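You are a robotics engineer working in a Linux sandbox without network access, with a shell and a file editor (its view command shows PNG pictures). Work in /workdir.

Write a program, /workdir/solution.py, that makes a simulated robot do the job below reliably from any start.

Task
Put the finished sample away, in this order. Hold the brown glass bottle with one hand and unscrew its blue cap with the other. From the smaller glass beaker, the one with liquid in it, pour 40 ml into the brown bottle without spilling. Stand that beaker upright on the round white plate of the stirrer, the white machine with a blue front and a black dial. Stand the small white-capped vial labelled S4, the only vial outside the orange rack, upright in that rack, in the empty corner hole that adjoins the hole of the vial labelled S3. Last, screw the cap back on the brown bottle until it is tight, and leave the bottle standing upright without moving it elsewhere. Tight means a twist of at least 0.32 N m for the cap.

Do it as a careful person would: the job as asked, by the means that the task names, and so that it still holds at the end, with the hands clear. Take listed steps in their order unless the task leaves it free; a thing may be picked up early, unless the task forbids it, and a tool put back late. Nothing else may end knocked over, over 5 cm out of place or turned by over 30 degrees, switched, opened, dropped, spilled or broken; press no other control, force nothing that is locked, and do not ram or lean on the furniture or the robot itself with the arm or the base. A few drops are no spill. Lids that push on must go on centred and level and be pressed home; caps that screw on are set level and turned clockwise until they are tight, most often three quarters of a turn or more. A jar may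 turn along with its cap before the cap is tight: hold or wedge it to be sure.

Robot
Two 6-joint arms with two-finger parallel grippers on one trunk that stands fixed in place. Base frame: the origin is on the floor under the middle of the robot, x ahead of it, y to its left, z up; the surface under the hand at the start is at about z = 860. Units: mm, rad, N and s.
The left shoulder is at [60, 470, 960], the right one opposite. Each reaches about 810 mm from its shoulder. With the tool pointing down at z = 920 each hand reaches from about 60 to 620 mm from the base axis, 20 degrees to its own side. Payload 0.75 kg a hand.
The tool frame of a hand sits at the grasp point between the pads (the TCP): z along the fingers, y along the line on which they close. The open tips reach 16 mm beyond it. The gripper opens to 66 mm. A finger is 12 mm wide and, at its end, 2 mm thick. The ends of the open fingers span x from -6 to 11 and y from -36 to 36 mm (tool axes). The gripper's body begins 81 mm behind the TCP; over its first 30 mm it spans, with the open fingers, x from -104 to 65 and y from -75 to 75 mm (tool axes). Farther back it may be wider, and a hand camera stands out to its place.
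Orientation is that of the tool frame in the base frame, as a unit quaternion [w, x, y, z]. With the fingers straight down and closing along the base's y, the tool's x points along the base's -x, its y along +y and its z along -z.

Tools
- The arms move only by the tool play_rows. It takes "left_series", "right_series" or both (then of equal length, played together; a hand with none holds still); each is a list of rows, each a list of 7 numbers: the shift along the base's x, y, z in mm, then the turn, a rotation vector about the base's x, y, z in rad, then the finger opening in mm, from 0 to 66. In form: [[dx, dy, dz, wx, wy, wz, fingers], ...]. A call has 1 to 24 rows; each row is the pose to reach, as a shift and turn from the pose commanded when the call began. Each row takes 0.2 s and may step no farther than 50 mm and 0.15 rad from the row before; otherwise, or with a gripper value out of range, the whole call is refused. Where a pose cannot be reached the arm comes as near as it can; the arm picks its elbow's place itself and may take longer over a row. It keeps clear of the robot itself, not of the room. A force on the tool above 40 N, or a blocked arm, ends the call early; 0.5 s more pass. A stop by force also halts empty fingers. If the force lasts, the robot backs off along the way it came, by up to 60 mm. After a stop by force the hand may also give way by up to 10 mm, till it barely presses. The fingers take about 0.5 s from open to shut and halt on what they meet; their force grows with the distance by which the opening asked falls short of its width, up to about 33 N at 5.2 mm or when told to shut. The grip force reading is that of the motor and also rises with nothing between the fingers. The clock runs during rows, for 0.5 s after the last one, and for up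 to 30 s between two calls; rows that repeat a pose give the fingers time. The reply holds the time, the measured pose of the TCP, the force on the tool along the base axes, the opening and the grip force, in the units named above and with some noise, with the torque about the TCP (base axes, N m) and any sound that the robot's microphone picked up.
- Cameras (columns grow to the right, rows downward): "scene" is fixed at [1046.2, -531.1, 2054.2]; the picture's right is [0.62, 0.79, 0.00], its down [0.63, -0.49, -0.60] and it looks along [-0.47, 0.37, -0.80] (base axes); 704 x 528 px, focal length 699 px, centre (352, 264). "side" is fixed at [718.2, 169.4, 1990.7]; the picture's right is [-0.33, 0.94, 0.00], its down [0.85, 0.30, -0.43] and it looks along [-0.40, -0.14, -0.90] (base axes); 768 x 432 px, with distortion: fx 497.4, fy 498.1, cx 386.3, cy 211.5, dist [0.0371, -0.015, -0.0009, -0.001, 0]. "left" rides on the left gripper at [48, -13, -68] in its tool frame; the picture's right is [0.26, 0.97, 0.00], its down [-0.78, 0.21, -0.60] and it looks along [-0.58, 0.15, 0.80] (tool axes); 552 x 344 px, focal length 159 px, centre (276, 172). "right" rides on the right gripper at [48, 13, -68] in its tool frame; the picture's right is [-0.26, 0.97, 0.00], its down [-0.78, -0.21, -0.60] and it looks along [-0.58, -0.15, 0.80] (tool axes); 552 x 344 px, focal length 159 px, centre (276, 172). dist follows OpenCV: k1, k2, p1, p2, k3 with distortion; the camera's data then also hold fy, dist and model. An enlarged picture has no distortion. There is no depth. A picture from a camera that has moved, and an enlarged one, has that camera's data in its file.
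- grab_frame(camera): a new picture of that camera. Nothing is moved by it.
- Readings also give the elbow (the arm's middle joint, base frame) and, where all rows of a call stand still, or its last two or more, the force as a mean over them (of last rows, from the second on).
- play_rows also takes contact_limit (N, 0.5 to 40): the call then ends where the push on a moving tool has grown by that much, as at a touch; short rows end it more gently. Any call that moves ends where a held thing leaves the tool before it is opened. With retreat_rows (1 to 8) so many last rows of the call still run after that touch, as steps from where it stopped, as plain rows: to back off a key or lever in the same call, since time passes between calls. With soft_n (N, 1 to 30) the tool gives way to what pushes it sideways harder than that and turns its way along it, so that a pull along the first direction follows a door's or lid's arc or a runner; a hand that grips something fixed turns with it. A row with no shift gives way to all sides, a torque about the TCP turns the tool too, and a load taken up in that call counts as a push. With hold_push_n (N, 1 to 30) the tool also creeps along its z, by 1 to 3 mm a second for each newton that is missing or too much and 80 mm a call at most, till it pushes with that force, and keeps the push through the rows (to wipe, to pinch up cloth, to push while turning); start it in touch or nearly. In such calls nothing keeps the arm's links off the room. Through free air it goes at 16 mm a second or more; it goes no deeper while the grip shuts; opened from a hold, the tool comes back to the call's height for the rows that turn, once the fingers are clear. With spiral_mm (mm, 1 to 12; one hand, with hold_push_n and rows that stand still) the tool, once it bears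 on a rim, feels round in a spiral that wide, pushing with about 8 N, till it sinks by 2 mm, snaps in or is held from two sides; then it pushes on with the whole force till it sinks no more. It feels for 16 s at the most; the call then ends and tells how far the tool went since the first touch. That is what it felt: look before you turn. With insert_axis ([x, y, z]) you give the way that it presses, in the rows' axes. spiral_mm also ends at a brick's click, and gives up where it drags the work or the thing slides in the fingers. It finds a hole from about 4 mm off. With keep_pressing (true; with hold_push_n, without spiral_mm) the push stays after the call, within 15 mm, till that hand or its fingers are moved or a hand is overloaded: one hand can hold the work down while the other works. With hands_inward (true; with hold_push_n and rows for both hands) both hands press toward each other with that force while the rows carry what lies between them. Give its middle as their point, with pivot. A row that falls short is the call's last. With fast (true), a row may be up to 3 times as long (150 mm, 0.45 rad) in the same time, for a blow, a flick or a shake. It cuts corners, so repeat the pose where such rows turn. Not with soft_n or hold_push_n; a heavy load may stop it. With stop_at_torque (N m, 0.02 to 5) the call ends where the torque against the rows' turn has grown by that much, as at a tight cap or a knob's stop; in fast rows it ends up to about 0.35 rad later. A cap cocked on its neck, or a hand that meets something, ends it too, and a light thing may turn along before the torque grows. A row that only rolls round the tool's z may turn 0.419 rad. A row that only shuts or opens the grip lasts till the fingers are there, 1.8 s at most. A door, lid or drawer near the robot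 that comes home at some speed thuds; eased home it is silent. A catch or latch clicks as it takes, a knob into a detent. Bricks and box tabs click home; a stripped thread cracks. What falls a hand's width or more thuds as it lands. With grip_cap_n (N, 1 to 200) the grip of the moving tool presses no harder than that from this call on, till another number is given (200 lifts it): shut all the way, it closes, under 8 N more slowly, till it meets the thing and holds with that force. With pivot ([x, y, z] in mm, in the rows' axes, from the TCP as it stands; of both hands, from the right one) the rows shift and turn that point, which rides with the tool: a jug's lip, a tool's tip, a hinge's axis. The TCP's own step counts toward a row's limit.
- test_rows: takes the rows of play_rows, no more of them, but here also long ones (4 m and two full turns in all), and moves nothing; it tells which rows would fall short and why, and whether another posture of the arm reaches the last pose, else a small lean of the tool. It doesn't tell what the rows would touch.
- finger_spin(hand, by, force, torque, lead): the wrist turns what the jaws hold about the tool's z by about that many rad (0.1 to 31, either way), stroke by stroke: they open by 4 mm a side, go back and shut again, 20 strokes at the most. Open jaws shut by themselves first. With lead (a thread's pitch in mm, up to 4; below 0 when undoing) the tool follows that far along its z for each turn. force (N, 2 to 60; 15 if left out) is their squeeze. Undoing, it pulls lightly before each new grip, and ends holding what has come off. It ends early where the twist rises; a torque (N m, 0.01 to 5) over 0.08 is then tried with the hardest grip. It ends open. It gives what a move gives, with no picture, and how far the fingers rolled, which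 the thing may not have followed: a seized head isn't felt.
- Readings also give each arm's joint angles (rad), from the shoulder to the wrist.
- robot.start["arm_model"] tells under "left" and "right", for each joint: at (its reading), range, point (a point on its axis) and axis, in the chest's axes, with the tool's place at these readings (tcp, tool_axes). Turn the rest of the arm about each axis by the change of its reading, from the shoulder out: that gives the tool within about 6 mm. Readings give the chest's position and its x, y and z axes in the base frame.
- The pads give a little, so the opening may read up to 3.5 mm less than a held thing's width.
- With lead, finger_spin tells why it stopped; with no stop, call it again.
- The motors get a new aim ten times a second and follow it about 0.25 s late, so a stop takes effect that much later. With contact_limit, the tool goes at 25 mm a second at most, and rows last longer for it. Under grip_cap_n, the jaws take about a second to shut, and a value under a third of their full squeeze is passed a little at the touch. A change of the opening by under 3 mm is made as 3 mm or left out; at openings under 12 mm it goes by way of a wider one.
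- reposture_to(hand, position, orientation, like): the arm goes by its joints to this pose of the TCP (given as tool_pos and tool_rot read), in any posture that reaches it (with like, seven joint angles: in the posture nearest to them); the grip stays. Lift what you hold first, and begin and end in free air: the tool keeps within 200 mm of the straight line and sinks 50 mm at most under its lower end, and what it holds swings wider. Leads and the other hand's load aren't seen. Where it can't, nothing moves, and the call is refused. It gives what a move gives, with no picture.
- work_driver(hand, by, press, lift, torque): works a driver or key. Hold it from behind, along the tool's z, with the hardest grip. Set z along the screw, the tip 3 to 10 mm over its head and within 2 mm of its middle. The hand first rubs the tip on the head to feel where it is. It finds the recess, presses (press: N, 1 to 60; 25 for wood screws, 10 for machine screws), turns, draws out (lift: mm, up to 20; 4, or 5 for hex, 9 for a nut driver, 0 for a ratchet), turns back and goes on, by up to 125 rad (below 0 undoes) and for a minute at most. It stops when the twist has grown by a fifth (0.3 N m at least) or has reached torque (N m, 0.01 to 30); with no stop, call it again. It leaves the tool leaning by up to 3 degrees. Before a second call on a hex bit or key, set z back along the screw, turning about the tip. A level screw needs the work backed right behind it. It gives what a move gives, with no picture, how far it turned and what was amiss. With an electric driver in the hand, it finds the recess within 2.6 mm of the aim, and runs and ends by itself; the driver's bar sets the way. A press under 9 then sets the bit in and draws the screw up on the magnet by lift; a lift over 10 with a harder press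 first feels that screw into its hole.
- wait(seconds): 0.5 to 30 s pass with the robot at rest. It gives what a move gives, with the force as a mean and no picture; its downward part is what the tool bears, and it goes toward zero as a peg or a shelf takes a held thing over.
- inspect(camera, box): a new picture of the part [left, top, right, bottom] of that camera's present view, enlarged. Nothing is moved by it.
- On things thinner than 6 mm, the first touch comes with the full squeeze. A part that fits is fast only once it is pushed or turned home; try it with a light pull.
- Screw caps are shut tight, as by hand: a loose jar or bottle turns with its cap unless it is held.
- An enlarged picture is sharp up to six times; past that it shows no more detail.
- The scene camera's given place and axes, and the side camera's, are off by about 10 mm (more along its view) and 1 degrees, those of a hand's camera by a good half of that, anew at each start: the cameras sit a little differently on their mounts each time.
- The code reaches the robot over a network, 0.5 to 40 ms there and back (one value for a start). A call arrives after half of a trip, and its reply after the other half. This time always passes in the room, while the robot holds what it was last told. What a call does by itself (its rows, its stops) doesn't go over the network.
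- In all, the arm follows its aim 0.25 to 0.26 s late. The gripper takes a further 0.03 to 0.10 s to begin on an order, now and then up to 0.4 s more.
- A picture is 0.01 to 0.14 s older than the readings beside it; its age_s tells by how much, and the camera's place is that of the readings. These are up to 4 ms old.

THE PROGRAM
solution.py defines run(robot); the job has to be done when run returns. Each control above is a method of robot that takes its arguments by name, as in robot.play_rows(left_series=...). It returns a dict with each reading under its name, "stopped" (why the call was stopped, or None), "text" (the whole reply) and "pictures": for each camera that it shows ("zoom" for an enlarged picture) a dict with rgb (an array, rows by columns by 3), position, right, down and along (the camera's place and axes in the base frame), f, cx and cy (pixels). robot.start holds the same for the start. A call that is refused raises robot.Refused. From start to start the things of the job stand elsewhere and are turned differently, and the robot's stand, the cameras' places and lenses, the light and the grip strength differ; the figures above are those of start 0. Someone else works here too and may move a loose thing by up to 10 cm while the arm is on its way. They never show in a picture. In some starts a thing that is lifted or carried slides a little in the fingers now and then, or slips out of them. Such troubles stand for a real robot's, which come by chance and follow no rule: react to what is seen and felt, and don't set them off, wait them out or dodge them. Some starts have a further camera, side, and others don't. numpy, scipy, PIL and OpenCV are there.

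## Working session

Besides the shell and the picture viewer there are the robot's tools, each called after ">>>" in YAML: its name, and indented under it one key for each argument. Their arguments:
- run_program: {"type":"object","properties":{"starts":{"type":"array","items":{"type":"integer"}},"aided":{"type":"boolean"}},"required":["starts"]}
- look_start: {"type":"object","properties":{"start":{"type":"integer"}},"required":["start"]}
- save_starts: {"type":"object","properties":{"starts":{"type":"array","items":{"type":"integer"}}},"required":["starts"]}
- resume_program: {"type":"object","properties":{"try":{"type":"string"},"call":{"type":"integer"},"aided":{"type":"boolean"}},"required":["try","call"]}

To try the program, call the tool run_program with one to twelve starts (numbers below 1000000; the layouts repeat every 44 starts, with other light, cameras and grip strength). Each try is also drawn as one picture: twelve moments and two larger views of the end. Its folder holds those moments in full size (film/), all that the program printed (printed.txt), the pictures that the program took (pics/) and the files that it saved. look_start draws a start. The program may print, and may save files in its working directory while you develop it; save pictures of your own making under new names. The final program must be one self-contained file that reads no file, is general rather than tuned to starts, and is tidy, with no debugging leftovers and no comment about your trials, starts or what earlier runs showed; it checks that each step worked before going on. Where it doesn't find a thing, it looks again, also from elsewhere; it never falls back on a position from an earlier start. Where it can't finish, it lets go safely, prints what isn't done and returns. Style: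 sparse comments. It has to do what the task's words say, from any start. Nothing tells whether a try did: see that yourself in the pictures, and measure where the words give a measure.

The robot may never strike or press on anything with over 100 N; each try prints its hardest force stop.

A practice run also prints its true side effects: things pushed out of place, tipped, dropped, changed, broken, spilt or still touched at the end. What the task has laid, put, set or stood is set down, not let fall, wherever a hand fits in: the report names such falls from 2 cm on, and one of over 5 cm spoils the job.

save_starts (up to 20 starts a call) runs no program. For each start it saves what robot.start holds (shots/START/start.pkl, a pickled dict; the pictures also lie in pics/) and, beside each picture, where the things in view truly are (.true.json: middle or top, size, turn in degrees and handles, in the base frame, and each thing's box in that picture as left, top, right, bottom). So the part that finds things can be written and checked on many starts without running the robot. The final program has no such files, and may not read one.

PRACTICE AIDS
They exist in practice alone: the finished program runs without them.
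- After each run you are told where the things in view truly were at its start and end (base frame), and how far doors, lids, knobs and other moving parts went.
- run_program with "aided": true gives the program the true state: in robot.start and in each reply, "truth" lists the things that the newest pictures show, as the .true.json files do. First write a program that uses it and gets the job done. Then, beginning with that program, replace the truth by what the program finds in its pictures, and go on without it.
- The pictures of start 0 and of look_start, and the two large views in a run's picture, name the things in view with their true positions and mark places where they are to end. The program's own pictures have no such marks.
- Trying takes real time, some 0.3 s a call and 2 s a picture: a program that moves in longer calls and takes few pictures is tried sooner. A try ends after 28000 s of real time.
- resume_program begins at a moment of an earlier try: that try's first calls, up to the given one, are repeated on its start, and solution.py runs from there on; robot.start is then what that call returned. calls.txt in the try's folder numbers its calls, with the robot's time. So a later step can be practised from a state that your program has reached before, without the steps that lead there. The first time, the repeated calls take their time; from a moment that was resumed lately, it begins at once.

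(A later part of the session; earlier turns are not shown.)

```bash
cd /workdir; cat src/e_hand.py src/f_job.py
```

```text
class Slipped(Failed):
    """What a hand held has left it."""


def block(xs, ys, zs, step=14):
    grid = np.stack(np.meshgrid(*[np.linspace(a, b, 2 + int(abs(b - a) / step)) for a, b in (xs, ys, zs)]), -1).reshape(-1, 3)
    return grid[np.any((grid == grid.min(0)) | (grid == grid.max(0)), axis=1)]


class Hand(Arm):
    """An arm with its shape, what it holds, and moves that keep clear of the things around."""

    BODY = np.vstack([block((31, 65), (-30, 30), (-85, -51)), block((-104, -25), (-22, 22), (-125, -81)),
                      block((-22, 22), (-75, 75), (-111, -81)), block((-30, 30), (-30, 30), (-215, -111), 25)])
    FINGER = np.array([(x, y, 16 - d) for d in (0, 7, 14, 22, 30, 40, 52, 65, 80)
                       for x in np.linspace(-1 - 0.36 * min(d, 60), 8.5 + 0.33 * min(d, 65), 3)
                       for y in (0.1 * d, 3 + 0.42 * min(d, 55))])

    def __init__(self, robot, side, things):
        super().__init__(robot, side)
        self.things, self.other = things, None
        self.load = self.seat = self.load_width = self.home = None

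    def cloud(self, q, width=None):
        """Points on hand, forearm and load."""
        R, p, _, joints = self.chain(q + self.offsets(q))
        finger = self.FINGER + [0, (self.width if width is None else width) / 2, 0]
        points = [self.BODY, finger, finger * [1, -1, 1]]
        if self.load:
            radius, height = self.load.outline[-1]
            points.append(self.seat[1] + np.vstack([ring(radius, 0, 12), ring(radius, height, 12)]) @ self.seat[0].T)
        fore = np.linspace(joints[2], joints[3], 8)[:, None] + 32 * np.vstack([np.eye(3), -np.eye(3)])
        return np.vstack([p + np.vstack(points) @ R.T, fore.reshape(-1, 3)])

    def beside(self, q, width):
        """This hand for planning, with the other one at these joint readings."""
        hand = copy.copy(self)
        hand.other = copy.copy(self.other)
        hand.other.q, hand.other.width = q, width
        return hand

    def room(self, path, skip=(), width=None):
        """Least distance to the bench, the things on it and the other hand along joint readings."""
        points = np.vstack([self.cloud(q, width) for q in path])
        gaps = [thing.gap(points) for thing in self.things if thing.place is not None and thing is not self.load and thing not in skip]
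        other = cKDTree(self.other.cloud(self.other.q)).query(points, distance_upper_bound=60)[0].min()
        return min(*gaps, other - 5, points[:, 2].min() - BENCH + 8, 50)

    def cost(self, poses, skip=(), width=None):
        """What lack of room and of reach at these poses counts for."""
        path = self.trace(poses)
        room = 0 if path is None else self.room(path, skip, width)
        if room < 3:
            return np.inf
        return 0.1 * max(0, 20 - room) + 0.2 * max(0, 10 - room) + 0.04 * max(0, max(map(self.stretch, path)) - 570)

    def cheapest(self, options, skip=(), width=None):
        """Of (cost, poses, ...) the cheapest, with its whole cost."""
        found, least = None, np.inf
        for option in sorted(options, key=lambda option: option[0]):
            if option[0] >= least:
                break
            cost = option[0] + self.cost(option[1], skip, width)
            if cost < least:
                found, least = option, cost
        if found is None:
            raise Failed(f'the {self.side} hand has no room or reach')
        return least, *found[1:]

    def best(self, options, skip=(), width=None):
        return self.cheapest(options, skip, width)[1:]

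    def play(self, aims, grip=None, **options):
        stop = super().play(aims, grip, **options)
        if self.load and self.grip == 0 and (self.width < self.load_width - 8 or 'left the' in (stop or '')):
            thing, self.load = self.load, None
            thing.place = at(self.pose()[1], 0)
            raise Slipped(f'the {thing.name} slipped from the {self.side} hand')
        return stop

    def raised(self, q, lift):
        """Joint readings with the tool higher, drawn back as far as its reach needs."""
        R, p = self.pose(q)
        for back in np.arange(0, 200, 20):
            higher = self.solve(R, p + lift * UP - back * level(q[0]), q)
            if higher is not None and self.stretch(higher) < max(575, self.stretch(q) + 2):
                return higher
        return q

    def travel(self, goal, speed=180.0):
        """Go to joint readings, over whatever is in the way."""
        if goal is None:
            raise Failed(f'the {self.side} hand does not reach so far')
        for _ in range(3):
            wanted = min(30, self.room([self.q]) - 2, self.room([goal]) - 2)
            routes = []
            for first, last in ((0, 0), (60, 0), (0, 60), (60, 60), (130, 60), (60, 130), (130, 130), (200, 200)):
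                stops = [self.raised(q, lift) for q, lift in ((self.q, first), (goal, last)) if lift] + [goal]
                path = np.vstack([np.linspace(a, b, 3 + int(12 * np.abs(b - a).max())) for a, b in zip([self.q] + stops, stops)])
                routes.append((self.room(path), stops))
                if routes[-1][0] >= wanted:
                    break
            room, stops = max(routes, key=lambda route: route[0])
            if room < min(wanted, 8):
                raise Failed(f'the {self.side} hand finds no free way')
            if not any(self.swing(q, speed, rest=int(q is goal)) for q in stops) and np.abs(self.q - goal).max() < 0.1:
                return
        raise Failed(f'the {self.side} arm is held up')

    def go(self, R, p, speed=180.0):
        self.travel(self.solve(R, p), speed)

    def reach(self, R, p, speed=60.0):
        """A straight move that has to arrive."""
        for _ in range(2):
            if not self.line(R, p, speed) and norm(self.pose()[1] - p) < 12:
                return
        raise Failed(f'the {self.side} hand is held up')

    def along(self, poses, **options):
        """Pass through true poses, one a row."""
        path = self.trace(poses, self.q)
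        if path is None:
            raise Failed(f'the {self.side} hand does not reach so far')
        return self.follow(path, **options)

    def shut(self, name, least, most):
        self.fingers(0, rest=2)
        if not least < self.width < most:
            width = self.width
            self.fingers(OPEN)
            raise Failed(f'the fingers shut to {width:.0f} mm on the {name}')

    def take(self, thing, heading, height, foot=None):
        """Note how an upright thing sits in the shut fingers, which hold it at this height."""
        foot = thing.place if foot is None else foot
        R, p = self.pose()
        up = unit(R.T @ UP * [1, 0, 1])
        middle = R.T @ (foot + height * UP - p) * [1, 0, 1]
        ahead = R.T @ level(heading)
        ahead = unit(ahead - up * (ahead @ up))
        self.load, self.load_width, self.home = thing, self.width, (heading, foot)
        self.seat = np.column_stack([ahead, np.cross(up, ahead), up]), middle - height * up

    def carried(self):
        """Axes and foot of the load."""
        R, p = self.pose()
        return R @ self.seat[0], p + R @ self.seat[1]

    def carrying(self, axes, foot):
        """The tool's pose that gives the load these axes and this foot."""
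        R = axes @ self.seat[0].T
        return R, foot - R @ self.seat[1]

    def review(self):
        """Measure how the load sits now."""
        (axes, foot), thing = self.carried(), self.load
        view = self.look(foot + axes[:, 2] * thing.outline[-1][1] / 2, thing.size())
        fit([view], thing.edges, foot, axes, (3, 3, 3, 0.05, 0.05, 0.05), (6, 3, 1.5))

    def sink(self, axes, foot, rows=5):
        """Lower the load straight; gives how far above its aim it has stayed."""
        self.nudge(*self.carrying(axes, foot), [0.25, 0.25, 1.0], 0.03, self.seat[1], rows)
        return self.carried()[1][2] - foot[2]

    def put(self, heading, foot, opening=OPEN):
        """Set the load down and open the fingers."""
        axes = rot_z(heading)
        self.reach(*self.carrying(axes, foot + 12 * UP))
        self.settle(*self.carrying(axes, foot + 10 * UP), across=2.0, height=3.0, point=self.seat[1], tries=3)
        for depth in (4, 8, 12):
            if self.sink(axes, foot - depth * UP) > 1.8:
                break
        self.let_go(opening)

    def let_go(self, opening=OPEN):
        if self.load:
            self.load.place, self.load = self.carried()[1], None
        self.play([self.q + 0.3 * self.lag])
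        self.fingers(opening, rest=2)


class Job:
    """The bench, the two hands and the ways of finding things that all steps share."""

    def __init__(self, robot):
        self.robot = robot
        self.things = Bottle(), Cap(), Beaker(), Vial(), Rack(), Plate()
        self.bottle, self.cap, self.beaker, self.vial, self.rack, self.plate = self.things
        self.left, self.right = self.hands = Hand(robot, 'left', self.things), Hand(robot, 'right', self.things)
        self.left.other, self.right.other = self.right, self.left
        self.bench = Bench(robot, self.hands)

    def pictures(self, hand, stops):
        views = []
        for q in stops:
            if q is not None and hand.room([q]) > 25:
                hand.travel(q, speed=220)
                views.append(hand.look())
        return views

    def rest(self, hand):
        """Lift a hand and draw it back to its own side."""
        self.rise(hand)
        heading = -0.15 * np.sign(hand.base[1])
        hand.go(facing(heading, 1.2), at(hand.base + 260 * level(heading), 290), speed=220)

    @staticmethod
    def rise(hand, height=200):
        lift = BENCH + height - hand.pose()[1][2]
        if lift > 10:
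            hand.reach(*hand.pose(hand.raised(hand.q, lift)), speed=120)

    def survey(self):
        for hand in self.hands:
            hand.travel(self.bench.parking(hand), speed=220)
        self.bench.draw()
        taken = []
        for hand in (self.right, self.left):
            views = self.pictures(hand, self.bench.tour(hand))
            self.rest(hand)
            if not self.bench.calibrate(hand, views):
                raise Failed(f'the {hand.side} arm could not be calibrated')
            taken += [(hand, view) for view in views]
        views = [view.placed(*hand.eye(view.q)) for hand, view in taken] + [self.bench.overview]
        plane = Plane((240, -600), (880, 420))
        for thing, hand in ((self.rack, self.left), (self.plate, self.right), (self.bottle, self.right),
                            (self.beaker, self.right), (self.vial, self.left)):
            if not thing.search(plane, views, self.others(thing)):
                self.search(hand, thing)
                self.rest(hand)

    def others(self, thing):
        return [other for other in self.things if other is not thing and other.place is not None]

    def search(self, hand, thing):
        """Look for a thing from above: round its last place, then all over the bench."""
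        self.rise(hand)
        if thing.place is not None:
            toward = bearing(thing.place - hand.base)
            spots = [at(thing.place - back * level(toward + swerve), 240) for back, swerve in ((170, -0.6), (90, 0), (170, 0.6))]
            views = self.pictures(hand, [hand.solve(facing(bearing(thing.place - p), 1.1), p) for p in spots])
            views.append(self.bench.zoom(thing.middle(), 170))
            if thing.search(Plane(thing.place[:2] - 200, thing.place[:2] + 200), views, self.others(thing)):
                return
        views = self.pictures(hand, self.bench.tour(hand))
        self.rest(hand)
        if not thing.search(Plane((240, -600), (880, 420)), views + [self.bench.mosaic()], self.others(thing)):
            raise Failed(f'the {thing.name} is not to be found')

    @staticmethod
    def viewpoint(hand, thing, height=190):
        """A pose from which a hand looks down at a thing from before it."""
        toward = bearing(thing.place - hand.base)
        options = [(back / 100, [(facing(toward, 0.9), at(thing.place - back * level(toward), height))]) for back in range(70, 300, 20)]
        return hand.best(options)[0][0]

    def inspect(self, hand, thing, plan):
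        """Measure a thing from the viewpoints of a plan; if it is not there, find it and plan anew."""
        for _ in range(3):
            viewpoints, *rest = plan()
            views = []
            for R, p in viewpoints:
                hand.go(R, p)
                views.append(hand.look(thing.middle(), thing.size()))
                if not thing.confirm(views[-1]):
                    break
            else:
                return views, *rest
            self.search(hand, thing)
        raise Failed(f'the {thing.name} does not show clearly')

    def set_aside(self, hand):
        """Stand the load where it was taken from the bench, or else on a free spot near the front."""
        thing, (heading, home) = hand.load, hand.home
        spots = [(0.0, heading, home)] if home[2] < BENCH + 10 else []
        for x in self.rack.place[0] - np.array([230, 200, 170]):
            for y in np.sign(hand.base[1]) * np.arange(160, 560, 30):
                spot = at((x, y), 0)
                nearest = min(other.gap(spot[None]) for other in self.others(thing))
                way = apart(spot, self.beaker.place - 110 * level(bearing(self.beaker.place - hand.base)))
                cost = 3 + max(0, 130 - nearest) / 20 + max(0, 120 - way) / 20 + apart(spot, home) / 500
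                spots.append((cost, heading + bearing(spot - hand.base) - bearing(home - hand.base), spot))
        poses, heading, spot = hand.best([(cost, [hand.carrying(rot_z(a), p + h * UP) for h in (50, 10)], a, p) for cost, a, p in spots])
        hand.go(*poses[0], speed=140)
        hand.put(heading, spot)
        self.rise(hand, 110)

    def withdraw(self):
        """Set down what is carried, let go and draw both hands back; tells whether that went well."""
        clear = True
        for hand in sorted(self.hands, key=lambda hand: -hand.pose()[1][2]):
            try:
                if hand.load:
                    self.set_aside(hand)
                if hand.grip == 0:
                    hand.let_go()
                self.rest(hand)
            except (Failed, self.robot.Refused) as trouble:
                print(f'While withdrawing: {trouble}.')
                clear = False
        return clear
```

```bash
cd /workdir; cat src/g_bottle.py src/h_beaker.py
```

```text
class CapWork:
    """One hand holds the bottle by its shoulder, the other works the cap."""

    HOLD, GRIP, LOOSELY = 104.0, 141.0, 56.0

    def __init__(self, job):
        self.job, self.bottle, self.cap = job, job.bottle, job.cap
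        self.holder = self.turner = self.pitch = self.ends = self.neck = self.axis = None

    def strokes(self, hand):
        """The steepest pitch of a hand that allows long strokes, and the headings at their ends."""
        top = at(self.bottle.place, self.GRIP)
        toward = bearing(top - hand.base)
        for pitch in np.pi / 2 - np.array([0.0, 0.2, 0.35, 0.5, 0.62, 0.75]):
            longest, run = [], []
            for heading in toward + (np.arange(-2.9, 2.95, 0.1) if pitch > 1.5 else np.arange(-1.0, 1.05, 0.05)):
                q = hand.solve(facing(heading, pitch), top)
                free = q is not None and hand.stretch(q) < 584 and hand.room([q], [self.bottle], self.LOOSELY) > 2
                run = run + [heading] if free else []
                longest = max(longest, run, key=len)
            if longest and longest[-1] - longest[0] > 1.15:
                middle, half = (longest[0] + longest[-1]) / 2, min((longest[-1] - longest[0]) / 2, 1.35)
                q = hand.solve(facing(middle, pitch), top + 32 * UP)
                if q is not None and hand.stretch(q) < 588:
                    return pitch, (middle - half, middle + half)
        raise Failed('the cap is out of reach')

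    def picks(self, hand, pitch):
        """Ways for a hand to take the cap from the bench, with their costs."""
        place = self.cap.place
        for swerve in np.arange(-2.8, 2.9, 0.2) if pitch > 1.5 else np.arange(-0.8, 0.9, 0.2):
            heading = bearing(place - hand.base) + swerve
            yield abs(swerve) / 2, [(facing(heading, pitch), at(place, h)) for h in (75, 45, 22)], heading

    def plan(self, holder):
        """Cost and poses of the best way for this hand to reach round the bottle and leave room for the other."""
        place, ways = self.bottle.place, []
        for swerve in np.arange(-0.9, 0.95, 0.15):
            for pitch in (0.0, 0.15, 0.3, 0.4):
                R = facing(bearing(place - holder.base) + swerve, pitch)
                poses = [(R, at(place, self.HOLD) - s * R[:, 2]) for s in (75, 50, 25, 4)]
                ways.append((0.7 * abs(swerve) + 2 * pitch + holder.cost(poses, [self.bottle], OPEN), poses))
        least, best = np.inf, None
        for cost, poses in sorted(ways, key=lambda way: way[0])[:14]:
            if cost >= least:
                break
            try:
                pitch, ends = self.strokes(holder.other.beside(holder.solve(*poses[-1]), 57))
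                if self.cap.place is not None:
                    holder.other.best(self.picks(holder.other, pitch), [self.cap], OPEN)
            except Failed:
                continue
            cost += 3 * (np.pi / 2 - pitch) + 0.7 * (2.7 - ends[1] + ends[0])
            if cost < least:
                least, best = cost, poses
        return least, best

    def plan_hold(self):
        _, poses = self.plan(self.holder)
        if poses is None:
            raise Failed('the hands cannot both reach the bottle')
        return [self.job.viewpoint(self.holder, self.bottle), poses[0]], poses[0][0]

    def hold(self):
        hand = self.holder = min(self.job.hands, key=lambda hand: self.plan(hand)[0])
        self.turner = hand.other
        hand.fingers(OPEN, rest=0)
        _, R = self.job.inspect(hand, self.bottle, self.plan_hold)
        p = self.bottle.place + self.HOLD * UP - 4 * R[:, 2]
        hand.settle(R, p - 66 * R[:, 2], across=2.0, tries=3)
        hand.reach(R, p, speed=45)
        hand.settle(R, p, across=1.0, height=1.5)
        hand.shut(self.bottle.name, 49, 62)
        self.neck = self.bottle.place
        self.pitch, self.ends = self.strokes(self.turner)

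    def release(self):
        hand = self.holder
        hand.let_go()
        R, p = hand.pose()
        hand.reach(R, p - 70 * R[:, 2] + 8 * UP)
        self.job.rest(hand)

    def stroke(self, by, **options):
        """Turn the hand about the cap's axis, anticlockwise from above."""
        hand = self.turner
        R, p = hand.pose()
        axis = R @ facing(0, self.pitch)[2]
        rows = int(np.ceil(abs(by) / (0.13 if self.pitch > 1.5 else 0.07)))
        return hand.along([(turn(s * by * axis) @ R, p) for s in np.arange(1, rows + 1) / rows], **options)

    def heading(self):
        """Where in its stroke the turning hand is."""
        middle = np.mean(self.ends)
        return middle + wrap(bearing(self.turner.pose()[0][:, 1]) - np.pi / 2 - middle)

    def grip(self, heading):
        """Take the cap anew at this heading."""
        hand = self.turner
        if hand.grip != self.LOOSELY:
            hand.let_go(self.LOOSELY)
        if abs(heading - self.heading()) > 0.05:
            self.stroke(heading - self.heading())
        hand.settle(facing(heading, self.pitch), self.axis + self.GRIP * UP, across=0.8, height=1.3, tries=4)
        hand.shut(self.cap.name, 42, 49)

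    def seen_cap(self, height):
        """Foot and tilt of a cap about this high on the bottle's axis, in the holding hand's picture."""
        view = self.holder.look(at(self.bottle.place, 138), 45)
        foot, axes, share = fit([view], cap_edges(0), self.neck + height * UP, spread=(4, 4, 6, 0.05, 0.05, 1e-5), reaches=(8, 4, 2, 1.2))
        if share[0] < 0.2:
            raise Failed('the cap does not show over the bottle')
        return foot, np.arccos(min(axes[2, 2], 1))

    def come_down(self):
        """Put the turning hand's open fingers round the cap on the bottle."""
        hand, R = self.turner, facing(np.mean(self.ends), self.pitch)
        hand.fingers(self.LOOSELY, rest=0)
        hand.go(R, at(self.bottle.place, self.GRIP + 32))
        if not self.bottle.confirm(hand.look(self.bottle.middle(), self.bottle.size())):
            raise Failed('the cap does not show from above')
        self.axis = self.bottle.place
        hand.settle(R, self.axis + (self.GRIP + 22) * UP, across=1.5, height=4, tries=3)
        hand.reach(R, self.axis + self.GRIP * UP, speed=35)

    def unscrew(self):
        """Turn the cap till it follows a light pull, and lift it off."""
        hand, middle = self.turner, np.mean(self.ends)
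        self.come_down()
        seated, _ = self.seen_cap(Cap.SEATED)
        turned = 0.0
        for enough in (8.0, 11.0, 15.0):
            while turned < enough:
                self.grip(self.ends[0])
                start = self.heading()
                self.stroke(self.ends[1] - start)
                turned += max(self.heading() - start, 0.5)
            self.grip(middle)
            foot = self.axis + Cap.LOOSE * UP
            hand.take(self.cap, middle, 15, foot)
            hand.sink(rot_z(middle), foot + 9 * UP)
            if self.seen_cap(Cap.LOOSE + 7)[0][2] > seated[2] + 8.5:
                hand.reach(*hand.carrying(rot_z(middle), foot + 32 * UP), speed=35)
                self.bottle.wear_cap(False)
                return
            hand.sink(rot_z(middle), foot)
            hand.load = None
        raise Failed('the cap does not come off')

    def open(self):
        if self.cap.place is None:
            self.hold()
            self.unscrew()
            self.job.set_aside(self.turner)
            self.release()

    def plan_pick(self):
        poses, heading = self.turner.best(self.picks(self.turner, self.pitch), [self.cap], OPEN)
        return poses[:1], heading

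    def pick_cap(self):
        hand = self.turner
        hand.fingers(OPEN, rest=0)
        _, heading = self.job.inspect(hand, self.cap, self.plan_pick)
        R, p = facing(heading, self.pitch), self.cap.place + 22 * UP
        hand.reach(R, p, speed=40)
        hand.settle(R, p, across=1.0, height=1.3)
        hand.shut(self.cap.name, 42, 49)
        self.cap.confirm(hand.look(self.cap.middle(), 35))
        hand.take(self.cap, heading, 15)
        hand.reach(R, p + 50 * UP)

    def refit(self):
        """Set the cap level on the neck, guided by the holding hand's camera."""
        hand, axes = self.turner, rot_z(np.mean(self.ends))
        view = self.holder.look(at(self.bottle.place, 125), 35)
        self.neck, _, _ = fit([view], Bottle.NECK, self.bottle.place, spread=(4, 4, 3, 1e-5, 1e-5, 1e-5), reaches=(5, 2.5, 1.2))
        self.pick_cap()
        above = Bottle.MOUTH + 6
        foot = at(self.neck, above)
        hand.go(*hand.carrying(axes, foot + 12 * UP))
        hand.review()
        for _ in range(4):
            for _ in range(4):
                hand.settle(*hand.carrying(axes, foot), across=0.5, height=2.0, point=hand.seat[1])
                miss = self.neck + above * UP - self.seen_cap(above)[0]
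                foot = hand.carried()[1] + miss
                if norm(miss[:2]) < 0.7:
                    break
            if hand.sink(axes, foot - 12 * UP, rows=8) < 2.5:
                break
            hand.sink(axes, foot)
        else:
            raise Failed('the cap does not go over the neck')
        hand.sink(axes, foot - (above - Cap.LOOSE) * UP)
        self.axis = at(hand.carried()[1], foot[2] - BENCH - above)
        hand.let_go(self.LOOSELY)
        self.cap.place = None
        self.bottle.wear_cap(True)
        self.seen_cap(Cap.LOOSE)

    def twist(self):
        """The torque on the cap, from the part of the reading that the last joint gives."""
        hand = self.turner
        return abs(hand.pose()[0][:, 2] @ hand.reply[hand.side + '_ft_torque']) / np.sin(self.pitch)

    def tighten(self):
        turned = 0.0
        while turned < 14:
            self.grip(self.ends[1])
            start = self.heading()
            if self.stroke(self.ends[0] - start, stop_at_torque=0.3):
                for _ in range(12):
                    if self.twist() > 0.7:
                        return
                    if self.heading() < self.ends[0] - 0.1:
                        break
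                    self.stroke(-0.06)
            turned += max(start - self.heading(), 1.0)
            self.seen_cap(Cap.SEATED + 2)
        raise Failed('the cap does not get tight')

    def close(self):
        self.hold()
        if self.cap.place is None:
            self.come_down()
        else:
            self.refit()
        self.tighten()
        self.turner.let_go(self.LOOSELY)
        self.job.rest(self.turner)
        self.seen_cap(Cap.SEATED)
        self.release()


class Pouring:
    """The right hand pours in stages, reading the beaker's level on the bench between them."""

    WANTED, GRIP, PITCH = 40.0, 38.0, np.radians(35)

    def __init__(self, job):
        self.job, self.hand, self.beaker, self.bottle = job, job.right, job.beaker, job.bottle
        self.full = self.spout = None

    def viewpoints(self, heading):
        place = at(self.beaker.place, 0)
        return [(facing(heading, 1.45), place + 125 * UP + 10 * level(heading)),
                (facing(heading, 1.0), place + 112 * UP - 48 * level(heading))]

    def grasp_way(self, heading, place):
        R = facing(heading, self.PITCH)
        return [(R, place + self.GRIP * UP - back * level(heading) + up * UP) for back, up in ((60, 35), (45, 12), (20, 4), (0, 0))]

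    def plan_look(self):
        toward = bearing(self.beaker.place - self.hand.base)
        return self.hand.best([(abs(swerve), self.viewpoints(toward + swerve)) for swerve in np.arange(-1.2, 1.3, 0.2)], width=OPEN)

    def measure(self):
        """How much is in the beaker, by two pictures from the hand and one from the scene camera."""
        self.hand.fingers(OPEN, rest=0)
        views, = self.job.inspect(self.hand, self.beaker, self.plan_look)
        place, amounts = self.beaker.place, []
        for view in [self.job.bench.zoom(self.beaker.middle(), 55)] + views:
            if self.beaker.confirm(view):
                amounts.append(self.beaker.content(view))
                if view is views[0]:
                    self.spout = self.beaker.spout(view)
        self.beaker.place = place
        amounts = [amount for amount in amounts if amount is not None]
        if not amounts:
            raise Failed('the level in the beaker does not show')
        return float(np.median(amounts))

    def pouring(self, side, direction, tilt, up=0.0):
        """Axes and foot of the beaker when it pours over the rim at this side of the hand, into this direction."""
        axes = turn(tilt * np.cross(UP, level(direction))) @ rot_z(direction - side)
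        lip = at(self.bottle.place, Bottle.MOUTH + 7 + min(25, 11 / np.tan(max(tilt, 0.1))) + up) - 6 * level(direction)
        return axes, lip - axes @ (Beaker.RIM * level(side) + Beaker.HEIGHT * UP)

    def plan_pour(self):
        """Heading of the grasp, side of the rim to pour over (clear of the spout) and direction to pour in."""
        hand, place = self.hand, self.beaker.place
        toward, onward = bearing(place - hand.base), bearing(self.bottle.place - hand.base)
        seat = facing(0, self.PITCH)
        plans = []
        for side in np.arange(-1.0, 1.1, 0.25):
            ways = []
            for direction in onward + side + np.arange(-1.2, 1.3, 0.15):
                tipped = [self.pouring(side, direction, tilt) for tilt in (0.6, 0.9, 1.2, 1.47)]
                ways.append((0.5 * abs(direction - side - onward) + 0.8 * abs(side),
                             [(axes @ seat, foot + self.GRIP * axes[:, 2]) for axes, foot in tipped], direction))
            grasps = [(abs(swerve), self.grasp_way(toward + swerve, place), toward + swerve) for swerve in np.arange(-0.9, 1.0, 0.15)
                      if abs(wrap(toward + swerve + side - self.spout)) > 0.8]
            try:
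                first, _, heading = hand.cheapest(grasps, [self.beaker], OPEN)
                second, _, direction = hand.cheapest(ways, [self.beaker], 52)
            except Failed:
                continue
            plans.append((first + second, heading, side, direction))
        if not plans:
            raise Failed('there is no room to pour')
        return min(plans)[1:]

    def grasp(self, heading):
        hand = self.hand
        way = self.grasp_way(heading, self.beaker.place)
        hand.go(*way[0], speed=120)
        hand.reach(*way[1])
        hand.settle(*way[1], across=2.0, height=3.0, tries=3)
        hand.reach(*way[3], speed=45)
        hand.settle(*way[3], across=1.2, height=2.0)
        hand.shut(self.beaker.name, 48, 56)
        hand.take(self.beaker, heading, self.GRIP)
        hand.review()

    def back_off(self, heading):
        R, p = self.hand.pose()
        self.hand.reach(R, p - 48 * level(heading) + 24 * UP)
        self.hand.reach(R, p - 65 * level(heading) + 60 * UP, speed=100)

    def tip(self, side, direction, start, end):
        """Tilt the beaker slowly over the bottle's mouth and back; gives the tilt reached."""
        hand = self.hand

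        def pose(tilt, up=0.0):
            return hand.carrying(*self.pouring(side, direction, tilt, up))

        hand.go(*pose(0.5, 20), speed=140)
        hand.review()
        copy.copy(self.bottle).confirm(hand.look(self.bottle.middle(), self.bottle.size()))
        lip = hand.seat[1] + hand.seat[0] @ (Beaker.RIM * level(side) + Beaker.HEIGHT * UP)
        hand.along([pose(0.5 + s * (start - 0.5), 20 - 20 * s) for s in hand.eased(8)])
        hand.settle(*pose(start), across=1.5, height=2.5, point=lip, tries=4)
        hand.review()
        hand.along([pose(tilt) for tilt in np.linspace(start, end, int((end - start) / 0.008) + 2)[1:]], rest=5)
        hand.read(self.job.robot.wait(seconds=5))
        reached = np.arccos(hand.carried()[0][2, 2])
        hand.review()
        hand.along([pose(end + s * (0.5 - end), 20 * s ** 2) for s in hand.eased(10)])
        return reached

    def pour(self):
        hand, job = self.hand, self.job
        job.inspect(hand, self.bottle, lambda: ([job.viewpoint(hand, self.bottle, 200)],))
        content = self.measure()
        self.full = content if self.full is None else self.full
        offset = 0.0
        for _ in range(5):
            missing = self.WANTED - (self.full - content)
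            if missing < 1.5:
                return
            aim = content - (missing - 7 if missing > 20 else missing - 0.3)
            heading, side, direction = self.plan_pour()
            home = self.beaker.place
            self.grasp(heading)
            hand.reach(*hand.carrying(rot_z(heading), home + 40 * UP))
            start, end = Beaker.tilt_for(content) + offset - 0.1, Beaker.tilt_for(aim) + offset
            reached = self.tip(side, direction, start, end)
            hand.go(*hand.carrying(rot_z(heading), home + 40 * UP), speed=140)
            hand.put(heading, home)
            self.back_off(heading)
            content = self.measure()
            offset = reached - Beaker.tilt_for(content)
        raise Failed('the amount is not right')

    def stand(self):
        hand, job, plate = self.hand, self.job, self.job.plate
        job.inspect(hand, plate, lambda: ([job.viewpoint(hand, plate, 210)],))
        job.inspect(hand, self.beaker, self.plan_look)
        home = self.beaker.place
        headings = bearing(home - hand.base) + np.arange(-0.9, 1.0, 0.15)
        _, heading = hand.best([(abs(a - headings[6]), self.grasp_way(a, home), a) for a in headings], [self.beaker], OPEN)
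        self.grasp(heading)
        hand.reach(*hand.carrying(rot_z(heading), home + 135 * UP), speed=100)
        heading, foot = bearing(plate.place - hand.base), plate.place + 70 * UP
        axes = rot_z(heading)
        hand.go(*hand.carrying(axes, foot + 65 * UP - 170 * level(heading)), speed=140)
        hand.reach(*hand.carrying(axes, foot + 45 * UP - 30 * level(heading)), speed=90)
        hand.review()
        hand.put(heading, foot)
        self.back_off(heading)
        hand.reach(facing(heading, 0.9), hand.pose()[1] - 30 * level(heading) + 30 * UP, speed=100)
        if not self.beaker.confirm(hand.look(self.beaker.middle(), 80), 70) or apart(self.beaker.place, plate.place) > 35:
            raise Failed('the beaker is not seen standing on the plate')
        job.rest(hand)
```

```bash
cd /workdir; cat src/i_vial.py src/z_run.py; cat dev/harness.py dev/inst.py; cat dev/trk.py dev/cap1.py
```

```text
class Racking:
    """The left hand, camera on top, stands the vial in the rack."""

    GRIP = 58.0

    def __init__(self, job):
        self.job, self.hand, self.vial, self.rack = job, job.left, job.vial, job.rack
        self.hole = self.pitch = None

    def plan_read(self):
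        hand, rack = self.hand, self.rack
        ahead = bearing(rack.axes[:, 0])
        return hand.best([(abs(swerve + 0.3) + (back - 90) / 100, [(facing(ahead + swerve, 1.0), at(rack.place - back * level(ahead + swerve), 135))])
                          for swerve in np.arange(-0.7, 0.3, 0.2) for back in (90, 120, 150)])

    def choose_hole(self):
        """The back corner behind the front corner's vial that reads S3."""
        (view,), = self.job.inspect(self.hand, self.rack, self.plan_read)
        view = self.hand.look(self.rack.place + self.rack.axes @ [-21, 0, 40], 50)
        leads = {}
        for y in (-42, 42):
            one, _, three = label_scores(view, self.rack.hole((-21, y)) - Rack.FLOOR * UP)
            leads[y] = three - one
        if abs(leads[42] - leads[-42]) < 0.1:
            raise Failed('the labels in the rack cannot be read')
        self.hole = 21, max(leads, key=leads.get)

    def tool(self, heading, pitch, foot):
        return facing(heading, pitch, np.pi), foot + self.GRIP * UP - 7 * level(heading)

    def plan_insert(self):
        hand, foot = self.hand, self.rack.hole(self.hole)
        toward = bearing(foot - hand.base)
        options = [(3 * (0.9 - pitch) + abs(swerve - 0.2), [self.tool(toward + swerve, pitch, foot + h * UP) for h in (72, 30)], toward + swerve, pitch)
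                   for pitch in np.arange(0.5, 0.91, 0.1) for swerve in (-0.3, -0.2, 0.2, 0.3)]
        poses, heading, pitch = hand.best(options, width=30)
        return poses[:1], heading, pitch

    def plan_pick(self):
        hand, foot = self.hand, at(self.vial.place, 0)
        toward = bearing(foot - hand.base)
        options = [(abs(swerve - 0.2), [self.tool(toward + swerve, self.pitch, foot + h * UP - b * level(toward + swerve)) for h, b in ((45, 20), (25, 10), (0, 0))],
                    toward + swerve) for swerve in np.r_[-1.2:-0.15:0.15, 0.2:1.3:0.15]]
        poses, heading = hand.best(options, [self.vial], 46)
        return poses[:1], heading

    def stow(self):
        hand, job = self.hand, self.job
        if self.hole is None:
            self.choose_hole()
        _, inward, self.pitch = job.inspect(hand, self.rack, self.plan_insert)
        job.rise(hand)
        hand.fingers(46, rest=0)
        _, heading = job.inspect(hand, self.vial, self.plan_pick)
        R, p = self.tool(heading, self.pitch, self.vial.place)
        hand.reach(R, p, speed=40)
        hand.settle(R, p, across=1.0, height=1.5)
        hand.shut(self.vial.name, 25, 32)
        self.vial.confirm(hand.look(self.vial.place + 60 * UP, 25))
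        hand.take(self.vial, heading, 54)
        hand.reach(R, p + 40 * UP)
        axes, foot = rot_z(inward), self.rack.hole(self.hole)
        hand.go(*hand.carrying(axes, foot + 72 * UP))
        hand.settle(*hand.carrying(axes, foot + 66 * UP), across=2.0, height=4, point=hand.seat[1], tries=3)
        hand.review()
        hand.reach(*hand.carrying(axes, foot + 30 * UP), speed=30)
        self.rack.confirm(hand.look(self.rack.middle(), 90))
        foot = self.rack.hole(self.hole)
        hand.settle(*hand.carrying(axes, foot + 27 * UP), across=0.6, height=2.0, point=hand.seat[1])
        hand.sink(axes, foot + 14 * UP, rows=8)
        hand.sink(axes, foot + 1 * UP)
        hand.let_go(37)
        R, p = hand.pose()
        hand.reach(R, p + 35 * UP - 10 * level(inward), speed=40)
        self.vial.confirm(hand.look(self.vial.middle(), 50), Rack.FLOOR)
        hand.reach(R, p + 90 * UP - 70 * level(inward), speed=100)
        job.rest(hand)


def run(robot):
    job = Job(robot)
    job.survey()


import pickle, os, time, sys
np.set_printoptions(precision=1,suppress=True,linewidth=200)
class Log:
    def __init__(s,robot):
        s.r=robot; s.start=robot.start; s.Refused=robot.Refused; s.n=0; s.last=robot.start; s.truth={}
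        s.add('start',{},robot.start)
    def add(s,n,kw,o):
        o2=dict(o); o2['pictures']={c:{k:v for k,v in p.items() if k!='rgb'} for c,p in o.get('pictures',{}).items()}
        for t in o.get('truth',[])[::-1]: s.truth[t['name']]=t
        s.vial=s.truth.get('sample vial')
        with open('log.pkl','ab') as f: pickle.dump(dict(call=n,kw=kw,out=o2,n=s.n),f)
    def __getattr__(s,n):
        if n.startswith('__'): raise AttributeError(n)
        def f(**kw):
            o=getattr(s.r,n)(**kw); s.n+=1; s.add(n,kw,o)
            if 'left_tool_pos' in o: s.last=o
            return o
        return f
class _P(pickle.Pickler):
    def persistent_id(s,o):
        if isinstance(o,Log): return 'robot'
        if isinstance(o,Edge):
            for k,e in enumerate(Bottle.BODY+Bottle.NECK):
                if o is e: return 'edg:%d'%k
        if isinstance(o,(type,type(save))) and o.__name__ in globals() and globals()[o.__name__] is o and o.__module__==__name__: return 'cls:'+o.__name__
class _U(pickle.Unpickler):
    def persistent_load(s,i): return s.robot if i=='robot' else (Bottle.BODY+Bottle.NECK)[int(i[4:])] if i[:3]=='edg' else globals()[i[4:]]
def save(r,name,obj):
    with open(name+'.st','wb') as f: _P(f).dump((r.n,obj))
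def restore(r,path):
    with open('/workdir/runs/'+path+'.st' if path[0]!='/' else path,'rb') as f:
        u=_U(f); u.robot=r; n,obj=u.load()
    if r is not None: r.n=n
    return obj
def keep(name,view):
    with open(name+'.vw','wb') as f: _P(f).dump((0,view))
def shot(name,view): cv2.imwrite(name+'.png',view.rgb[...,::-1]); keep(name,view)
def tr(r,*names):
    r.grab_frame(camera='scene')
    return ' '.join('%s %s y%d t%d'%(n[:6],[int(x) for x in r.truth[n]['centre']],r.truth[n]['yaw'],r.truth[n]['tilt']) for n in names)
def ft(a): return np.r_[a.reply[a.side+'_ft_force']],'T%+.2f'%a.reply[a.side+'_ft_torque'][2]
def extra(o): return [l for l in o['text'].split('\n') if not l.startswith(('left_','right_','chest','t:')) and 'joints allow' not in l]


import inspect as _insp, traceback
G={}
def drawfit(v,edges,p,R=np.eye(3),reach=1.5,scale=1.0):
    im=cv2.resize(v.rgb,None,fx=scale,fy=scale,interpolation=cv2.INTER_CUBIC).copy(); place=lambda c:p+c@R.T
    def dots(uv,col,r):
        for q in uv*scale-.5:
            if abs(q).max()<5000: cv2.circle(im,(int(q[0]*16),int(q[1]*16)),r,col,-1,cv2.LINE_AA,4)
    for e in edges:
        dots(v.project(place(e.points(lambda c:v.project(place(c))))),(255,0,0),12)
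        dots(e.seek(v,place,reach)[1],(0,255,0),12)
    return im
def say(*a):
    r=G['r']; print('[%d t%.0f]'%(r.n,r.last.get('t',0)),*a,flush=True,file=G.setdefault('f',None) or G.update(f=open('log.txt','a')) or G['f'])
def who(k=2,n=2): return '<'.join(f.function for f in _insp.stack()[k:k+n])
TN={'Bottle':('lab bottle',68),'Cap':('cap',13),'Beaker':('small beaker',36),'Vial':('sample vial',28),'Plate':('stirrer plate',70)}
def true_of(name):
    t=G['r'].truth.get(name)
    if name=='sample vial': t=G['r'].vial
    return None if t is None else np.array(t.get('centre',t.get('top')),float)
_fit=fit
def fit(views,edges,p,R=np.eye(3),*a,**k):
    out=_fit(views,edges,p,R,*a,**k)
    fr=_insp.stack()[1]; me=fr.frame.f_locals.get('self'); w=who(2,3); cl=type(me).__name__
    if cl=='CapWork': cl='Cap' if edges[0].signal is blueness else 'Bottle'
    if cl=='Pouring': cl='Beaker'
    if cl=='Racking': cl='Vial'
    if cl=='Hand': cl=type(me.load).__name__; w+=' turned %s'%np.degrees(turn_of(out[1]@R.T))
    e=''
    if cl in TN and true_of(TN[cl][0]) is not None: e='err %s'%(out[0]+out[1][:,2]*TN[cl][1]-true_of(TN[cl][0]))
    say('fit',cl,w,'sh',' '.join('%.2f'%s for s in out[2]),out[0]-[0,0,BENCH],'moved',out[0]-p,'tilt%.1f'%np.degrees(np.arccos(min(1,out[1][2,2]))),e)
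    G['k']=G.get('k',0)+1; name='f%03d_%d_%s'%(G['r'].n,G['k'],cl)
    cv2.imwrite(name+'.jpg',drawfit(views[-1],edges,out[0],out[1])[...,::-1])
    if G.get('keep'):
        v=copy.copy(views[-1]); v.signals={}; v.fit=(p,R,out); keep(name,v)
    return out
_play=Arm.play
def _p(self,aims,grip=None,**o):
    s=_play(self,aims,grip,**o)
    if s or extra(self.reply)[1:] or G.get('verbose'): say(self.side,who(3,4),'stop:',s,*ft(self),'w%.1f'%self.width,self.pose()[1]-[0,0,BENCH],extra(self.reply))
    return s
Arm.play=_p
def watch(cls,name,after):
    f=getattr(cls,name)
    def g(self,*a,**k):
        out=f(self,*a,**k); m=after(self,out,*a); m and say(cls.__name__+'.'+name,m); return out
    setattr(cls,name,g)
def fmt(*a): return ' '.join('%.2f'%x if isinstance(x,(float,np.floating)) else str(x) for x in a)
def light(job):
    for v in [job.bench.given,job.bench.overview]+[s[1] for s in job.bench.sightings]: v.signals.clear()
    for s in job.bench.sightings: s[1].rgb=s[1].rgb[:1,:1].copy()
from dbg import *
from scipy.optimize import minimize
P_=dict(SIG=1.0,EPS=4.0,PD=0.0012,PA=0.00004,FLAT=8.0)
def streaks(rgb):
    grey=cv2.GaussianBlur(brightness(rgb),(0,0),0.6)
    gx,gy=cv2.Sobel(grey,-1,1,0)/8,cv2.Sobel(grey,-1,0,1)/8
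    a,b,c=(cv2.GaussianBlur(m,(0,0),P_['SIG']) for m in (gx*gx-gy*gy,2*gx*gy,gx*gx+gy*gy))
    return np.dstack([a,b])/(c+P_['EPS'])[...,None]
EDG={'B':[Edge([ring(26.2,70)],darkness,6),Edge([ring(24.6,0.3),ring(25.7,2),ring(25.7,66)],darkness,4,hull=True,keep=lambda p:p[:,2]<60)],
     'V':[Edge([ring(14.7,60)],darkness,6)]}
def lie(view,edges,axes,feet):
    total=0
    for e in edges:
        p=e.points(lambda c:view.project(feet.mean(0)+c@axes.T))
        uv=view.project(feet[:,None]+p@axes.T); d=np.roll(uv,-1,1)-np.roll(uv,1,1); x,y=d[...,0],d[...,1]
        m=view.sample(view.signal(streaks),uv); L=np.hypot(x,y)+1e-6
        s=-(m[...,0]*(x*x-y*y)+m[...,1]*2*x*y)/L**2*view.inside(uv,1)
        width=np.abs((uv[...,0]*y-uv[...,1]*x).sum(1))/L.sum(1)
        k=slice(None) if e.keep is None else e.keep(p)
        total=total+s[:,k].mean(1)*np.minimum(1,0.6+0.4*width/P_['FLAT'])
    return total/len(edges)
def track(v,edges,seat,angles=np.arange(-46,17,2.),slides=np.arange(-6,42,1.),depths=np.arange(-9,10,1.)):
    def full(x):
        Q=turn(np.radians([x[4],x[0],0])); axes=Q@seat[0]; across=np.cross([0,1,0],axes[:,2])
        return axes,Q@seat[1]-np.multiply.outer(x[1],axes[:,2])+np.multiply.outer(x[2],across)+[0,x[3],0]
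    def score(x):
        axes,feet=full(x)
        return lie(v,edges,axes,feet.reshape(-1,3))-P_['PD']*x[2]**2-P_['PA']*x[0]**2-0.004*(x[3]**2+x[4]**2)
    S,D=[a.ravel() for a in np.meshgrid(slides,depths)]
    out=[]
    for a in angles:
        sc=score([a,S,D,0,0]); k=sc.argmax(); out.append((sc[k],a,S[k],D[k]))
    best=max(out)
    x0=np.r_[best[1:],0,0]
    r=minimize(lambda x:-score(x)[0],x0,method='Nelder-Mead',options=dict(initial_simplex=np.vstack([x0,x0+np.eye(5)]),xatol=0.1,fatol=1e-3))
    far=max([o[0] for o in out if abs(o[1]-best[1])>8 or abs(o[2]-best[2])>6])
    return r.x,-r.fun,full(r.x),best[0],far
def intool(v):
    R,p=v.tool; return v.placed(R.T@v.R,R.T@(v.p-p))
def cases():
  for run in sorted(glob.glob('/workdir/runs/025_start*')):
    nominal=None
    for f in sorted(glob.glob(run+'/h*_B*.vw')):
        v=view(f); nominal=nominal or v.seat; yield f[18:-3],v,nominal
if __name__=='__main__':
  for a in sys.argv[1:]: P_[a.split('=')[0]]=float(a.split('=')[1])
  ims=[]; E=[]; off={}
  for f,v,nominal in cases():
        w=intool(v); x,s,(ax,ft),b,far=track(w,EDG['B'],nominal)
        R,p=v.tool; e=p+R@(ft+36*ax[:,2])-v.truth['centre']; tl=np.degrees(np.arccos((R@ax)[2,2]))
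        e=e-off.setdefault(f[:8],e); E.append((tl-v.truth['tilt'],norm(e),b-far))
        if abs(E[-1][0])>2.6 or norm(e)>6.5:
            print(f.ljust(26),x,'s%.2f %.2f far %.2f'%(s,b,far),'err',e,'tilt %.0f/%d'%(tl,v.truth['tilt'])); ims.append(drawfit(w,EDG['B'],ft,ax,scale=2)[:520,300:860])
  E=np.array(E); print('median',np.median(abs(E),0)*100)
  if ims: show(ims,4,420)
from dbg import *
import re
def under(view,foot):
    near=unit((view.p-foot)*[1,1,0])
    return [Edge([ring(23.7,0),ring(23.7,25),ring(23.1,26)],blueness,15,hull=True,keep=lambda p:p[:,2]>2),
            Edge([ring(23.5,0,90)],darkness,8,keep=lambda p:p@near>12)]
ims=[]
for s in (99,102,88,119,93,131):
    run='024_start%d'%s; L={e['n']:e['out'] for e in logs(run)}; row=[]
    for l in open('/workdir/runs/'+run+'/log.txt'):
        if 'seen_cap<' not in l and 'Bottle refit' not in l: continue
        n=int(l[1:].split()[0]); neck='Bottle' in l
        v=view(glob.glob('/workdir/runs/%s/f%03d_*%s.vw'%(run,n,'Bottle' if neck else 'Cap'))[0])
        nm='lab bottle' if neck else 'cap'
        T=[t for k in range(n-3,n+1) for t in L[k].get('truth',[]) if t['name']==nm]
        if not T: continue
        T=T[-1]
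        if neck: row.append('NECK %s'%(v.fit[2][0]+68*UP-T['centre'])); continue
        p0=v.fit[0]; E=under(v,p0)
        res=[fit([v],E,p0+d*UP,spread=(3,3,5,0.03,0.03,1e-5),reaches=(6,3,1.5,1.0)) for d in (-6,0,6)]
        p,R,sh=max(res,key=lambda r:r[2][0])
        e=p+13*R[:,2]-T['centre']
        row.append('%d:%s %.2f t%.0f/%d'%(n,e,sh[0],np.degrees(np.arccos(R[2,2])),T['tilt']))
        if s in(99,102) and n in (72,129,319,405,464,343,396,432): ims.append(drawfit(v,E,p,R,scale=1))
    print(s,' | '.join(row))
show(ims,4,414)
```

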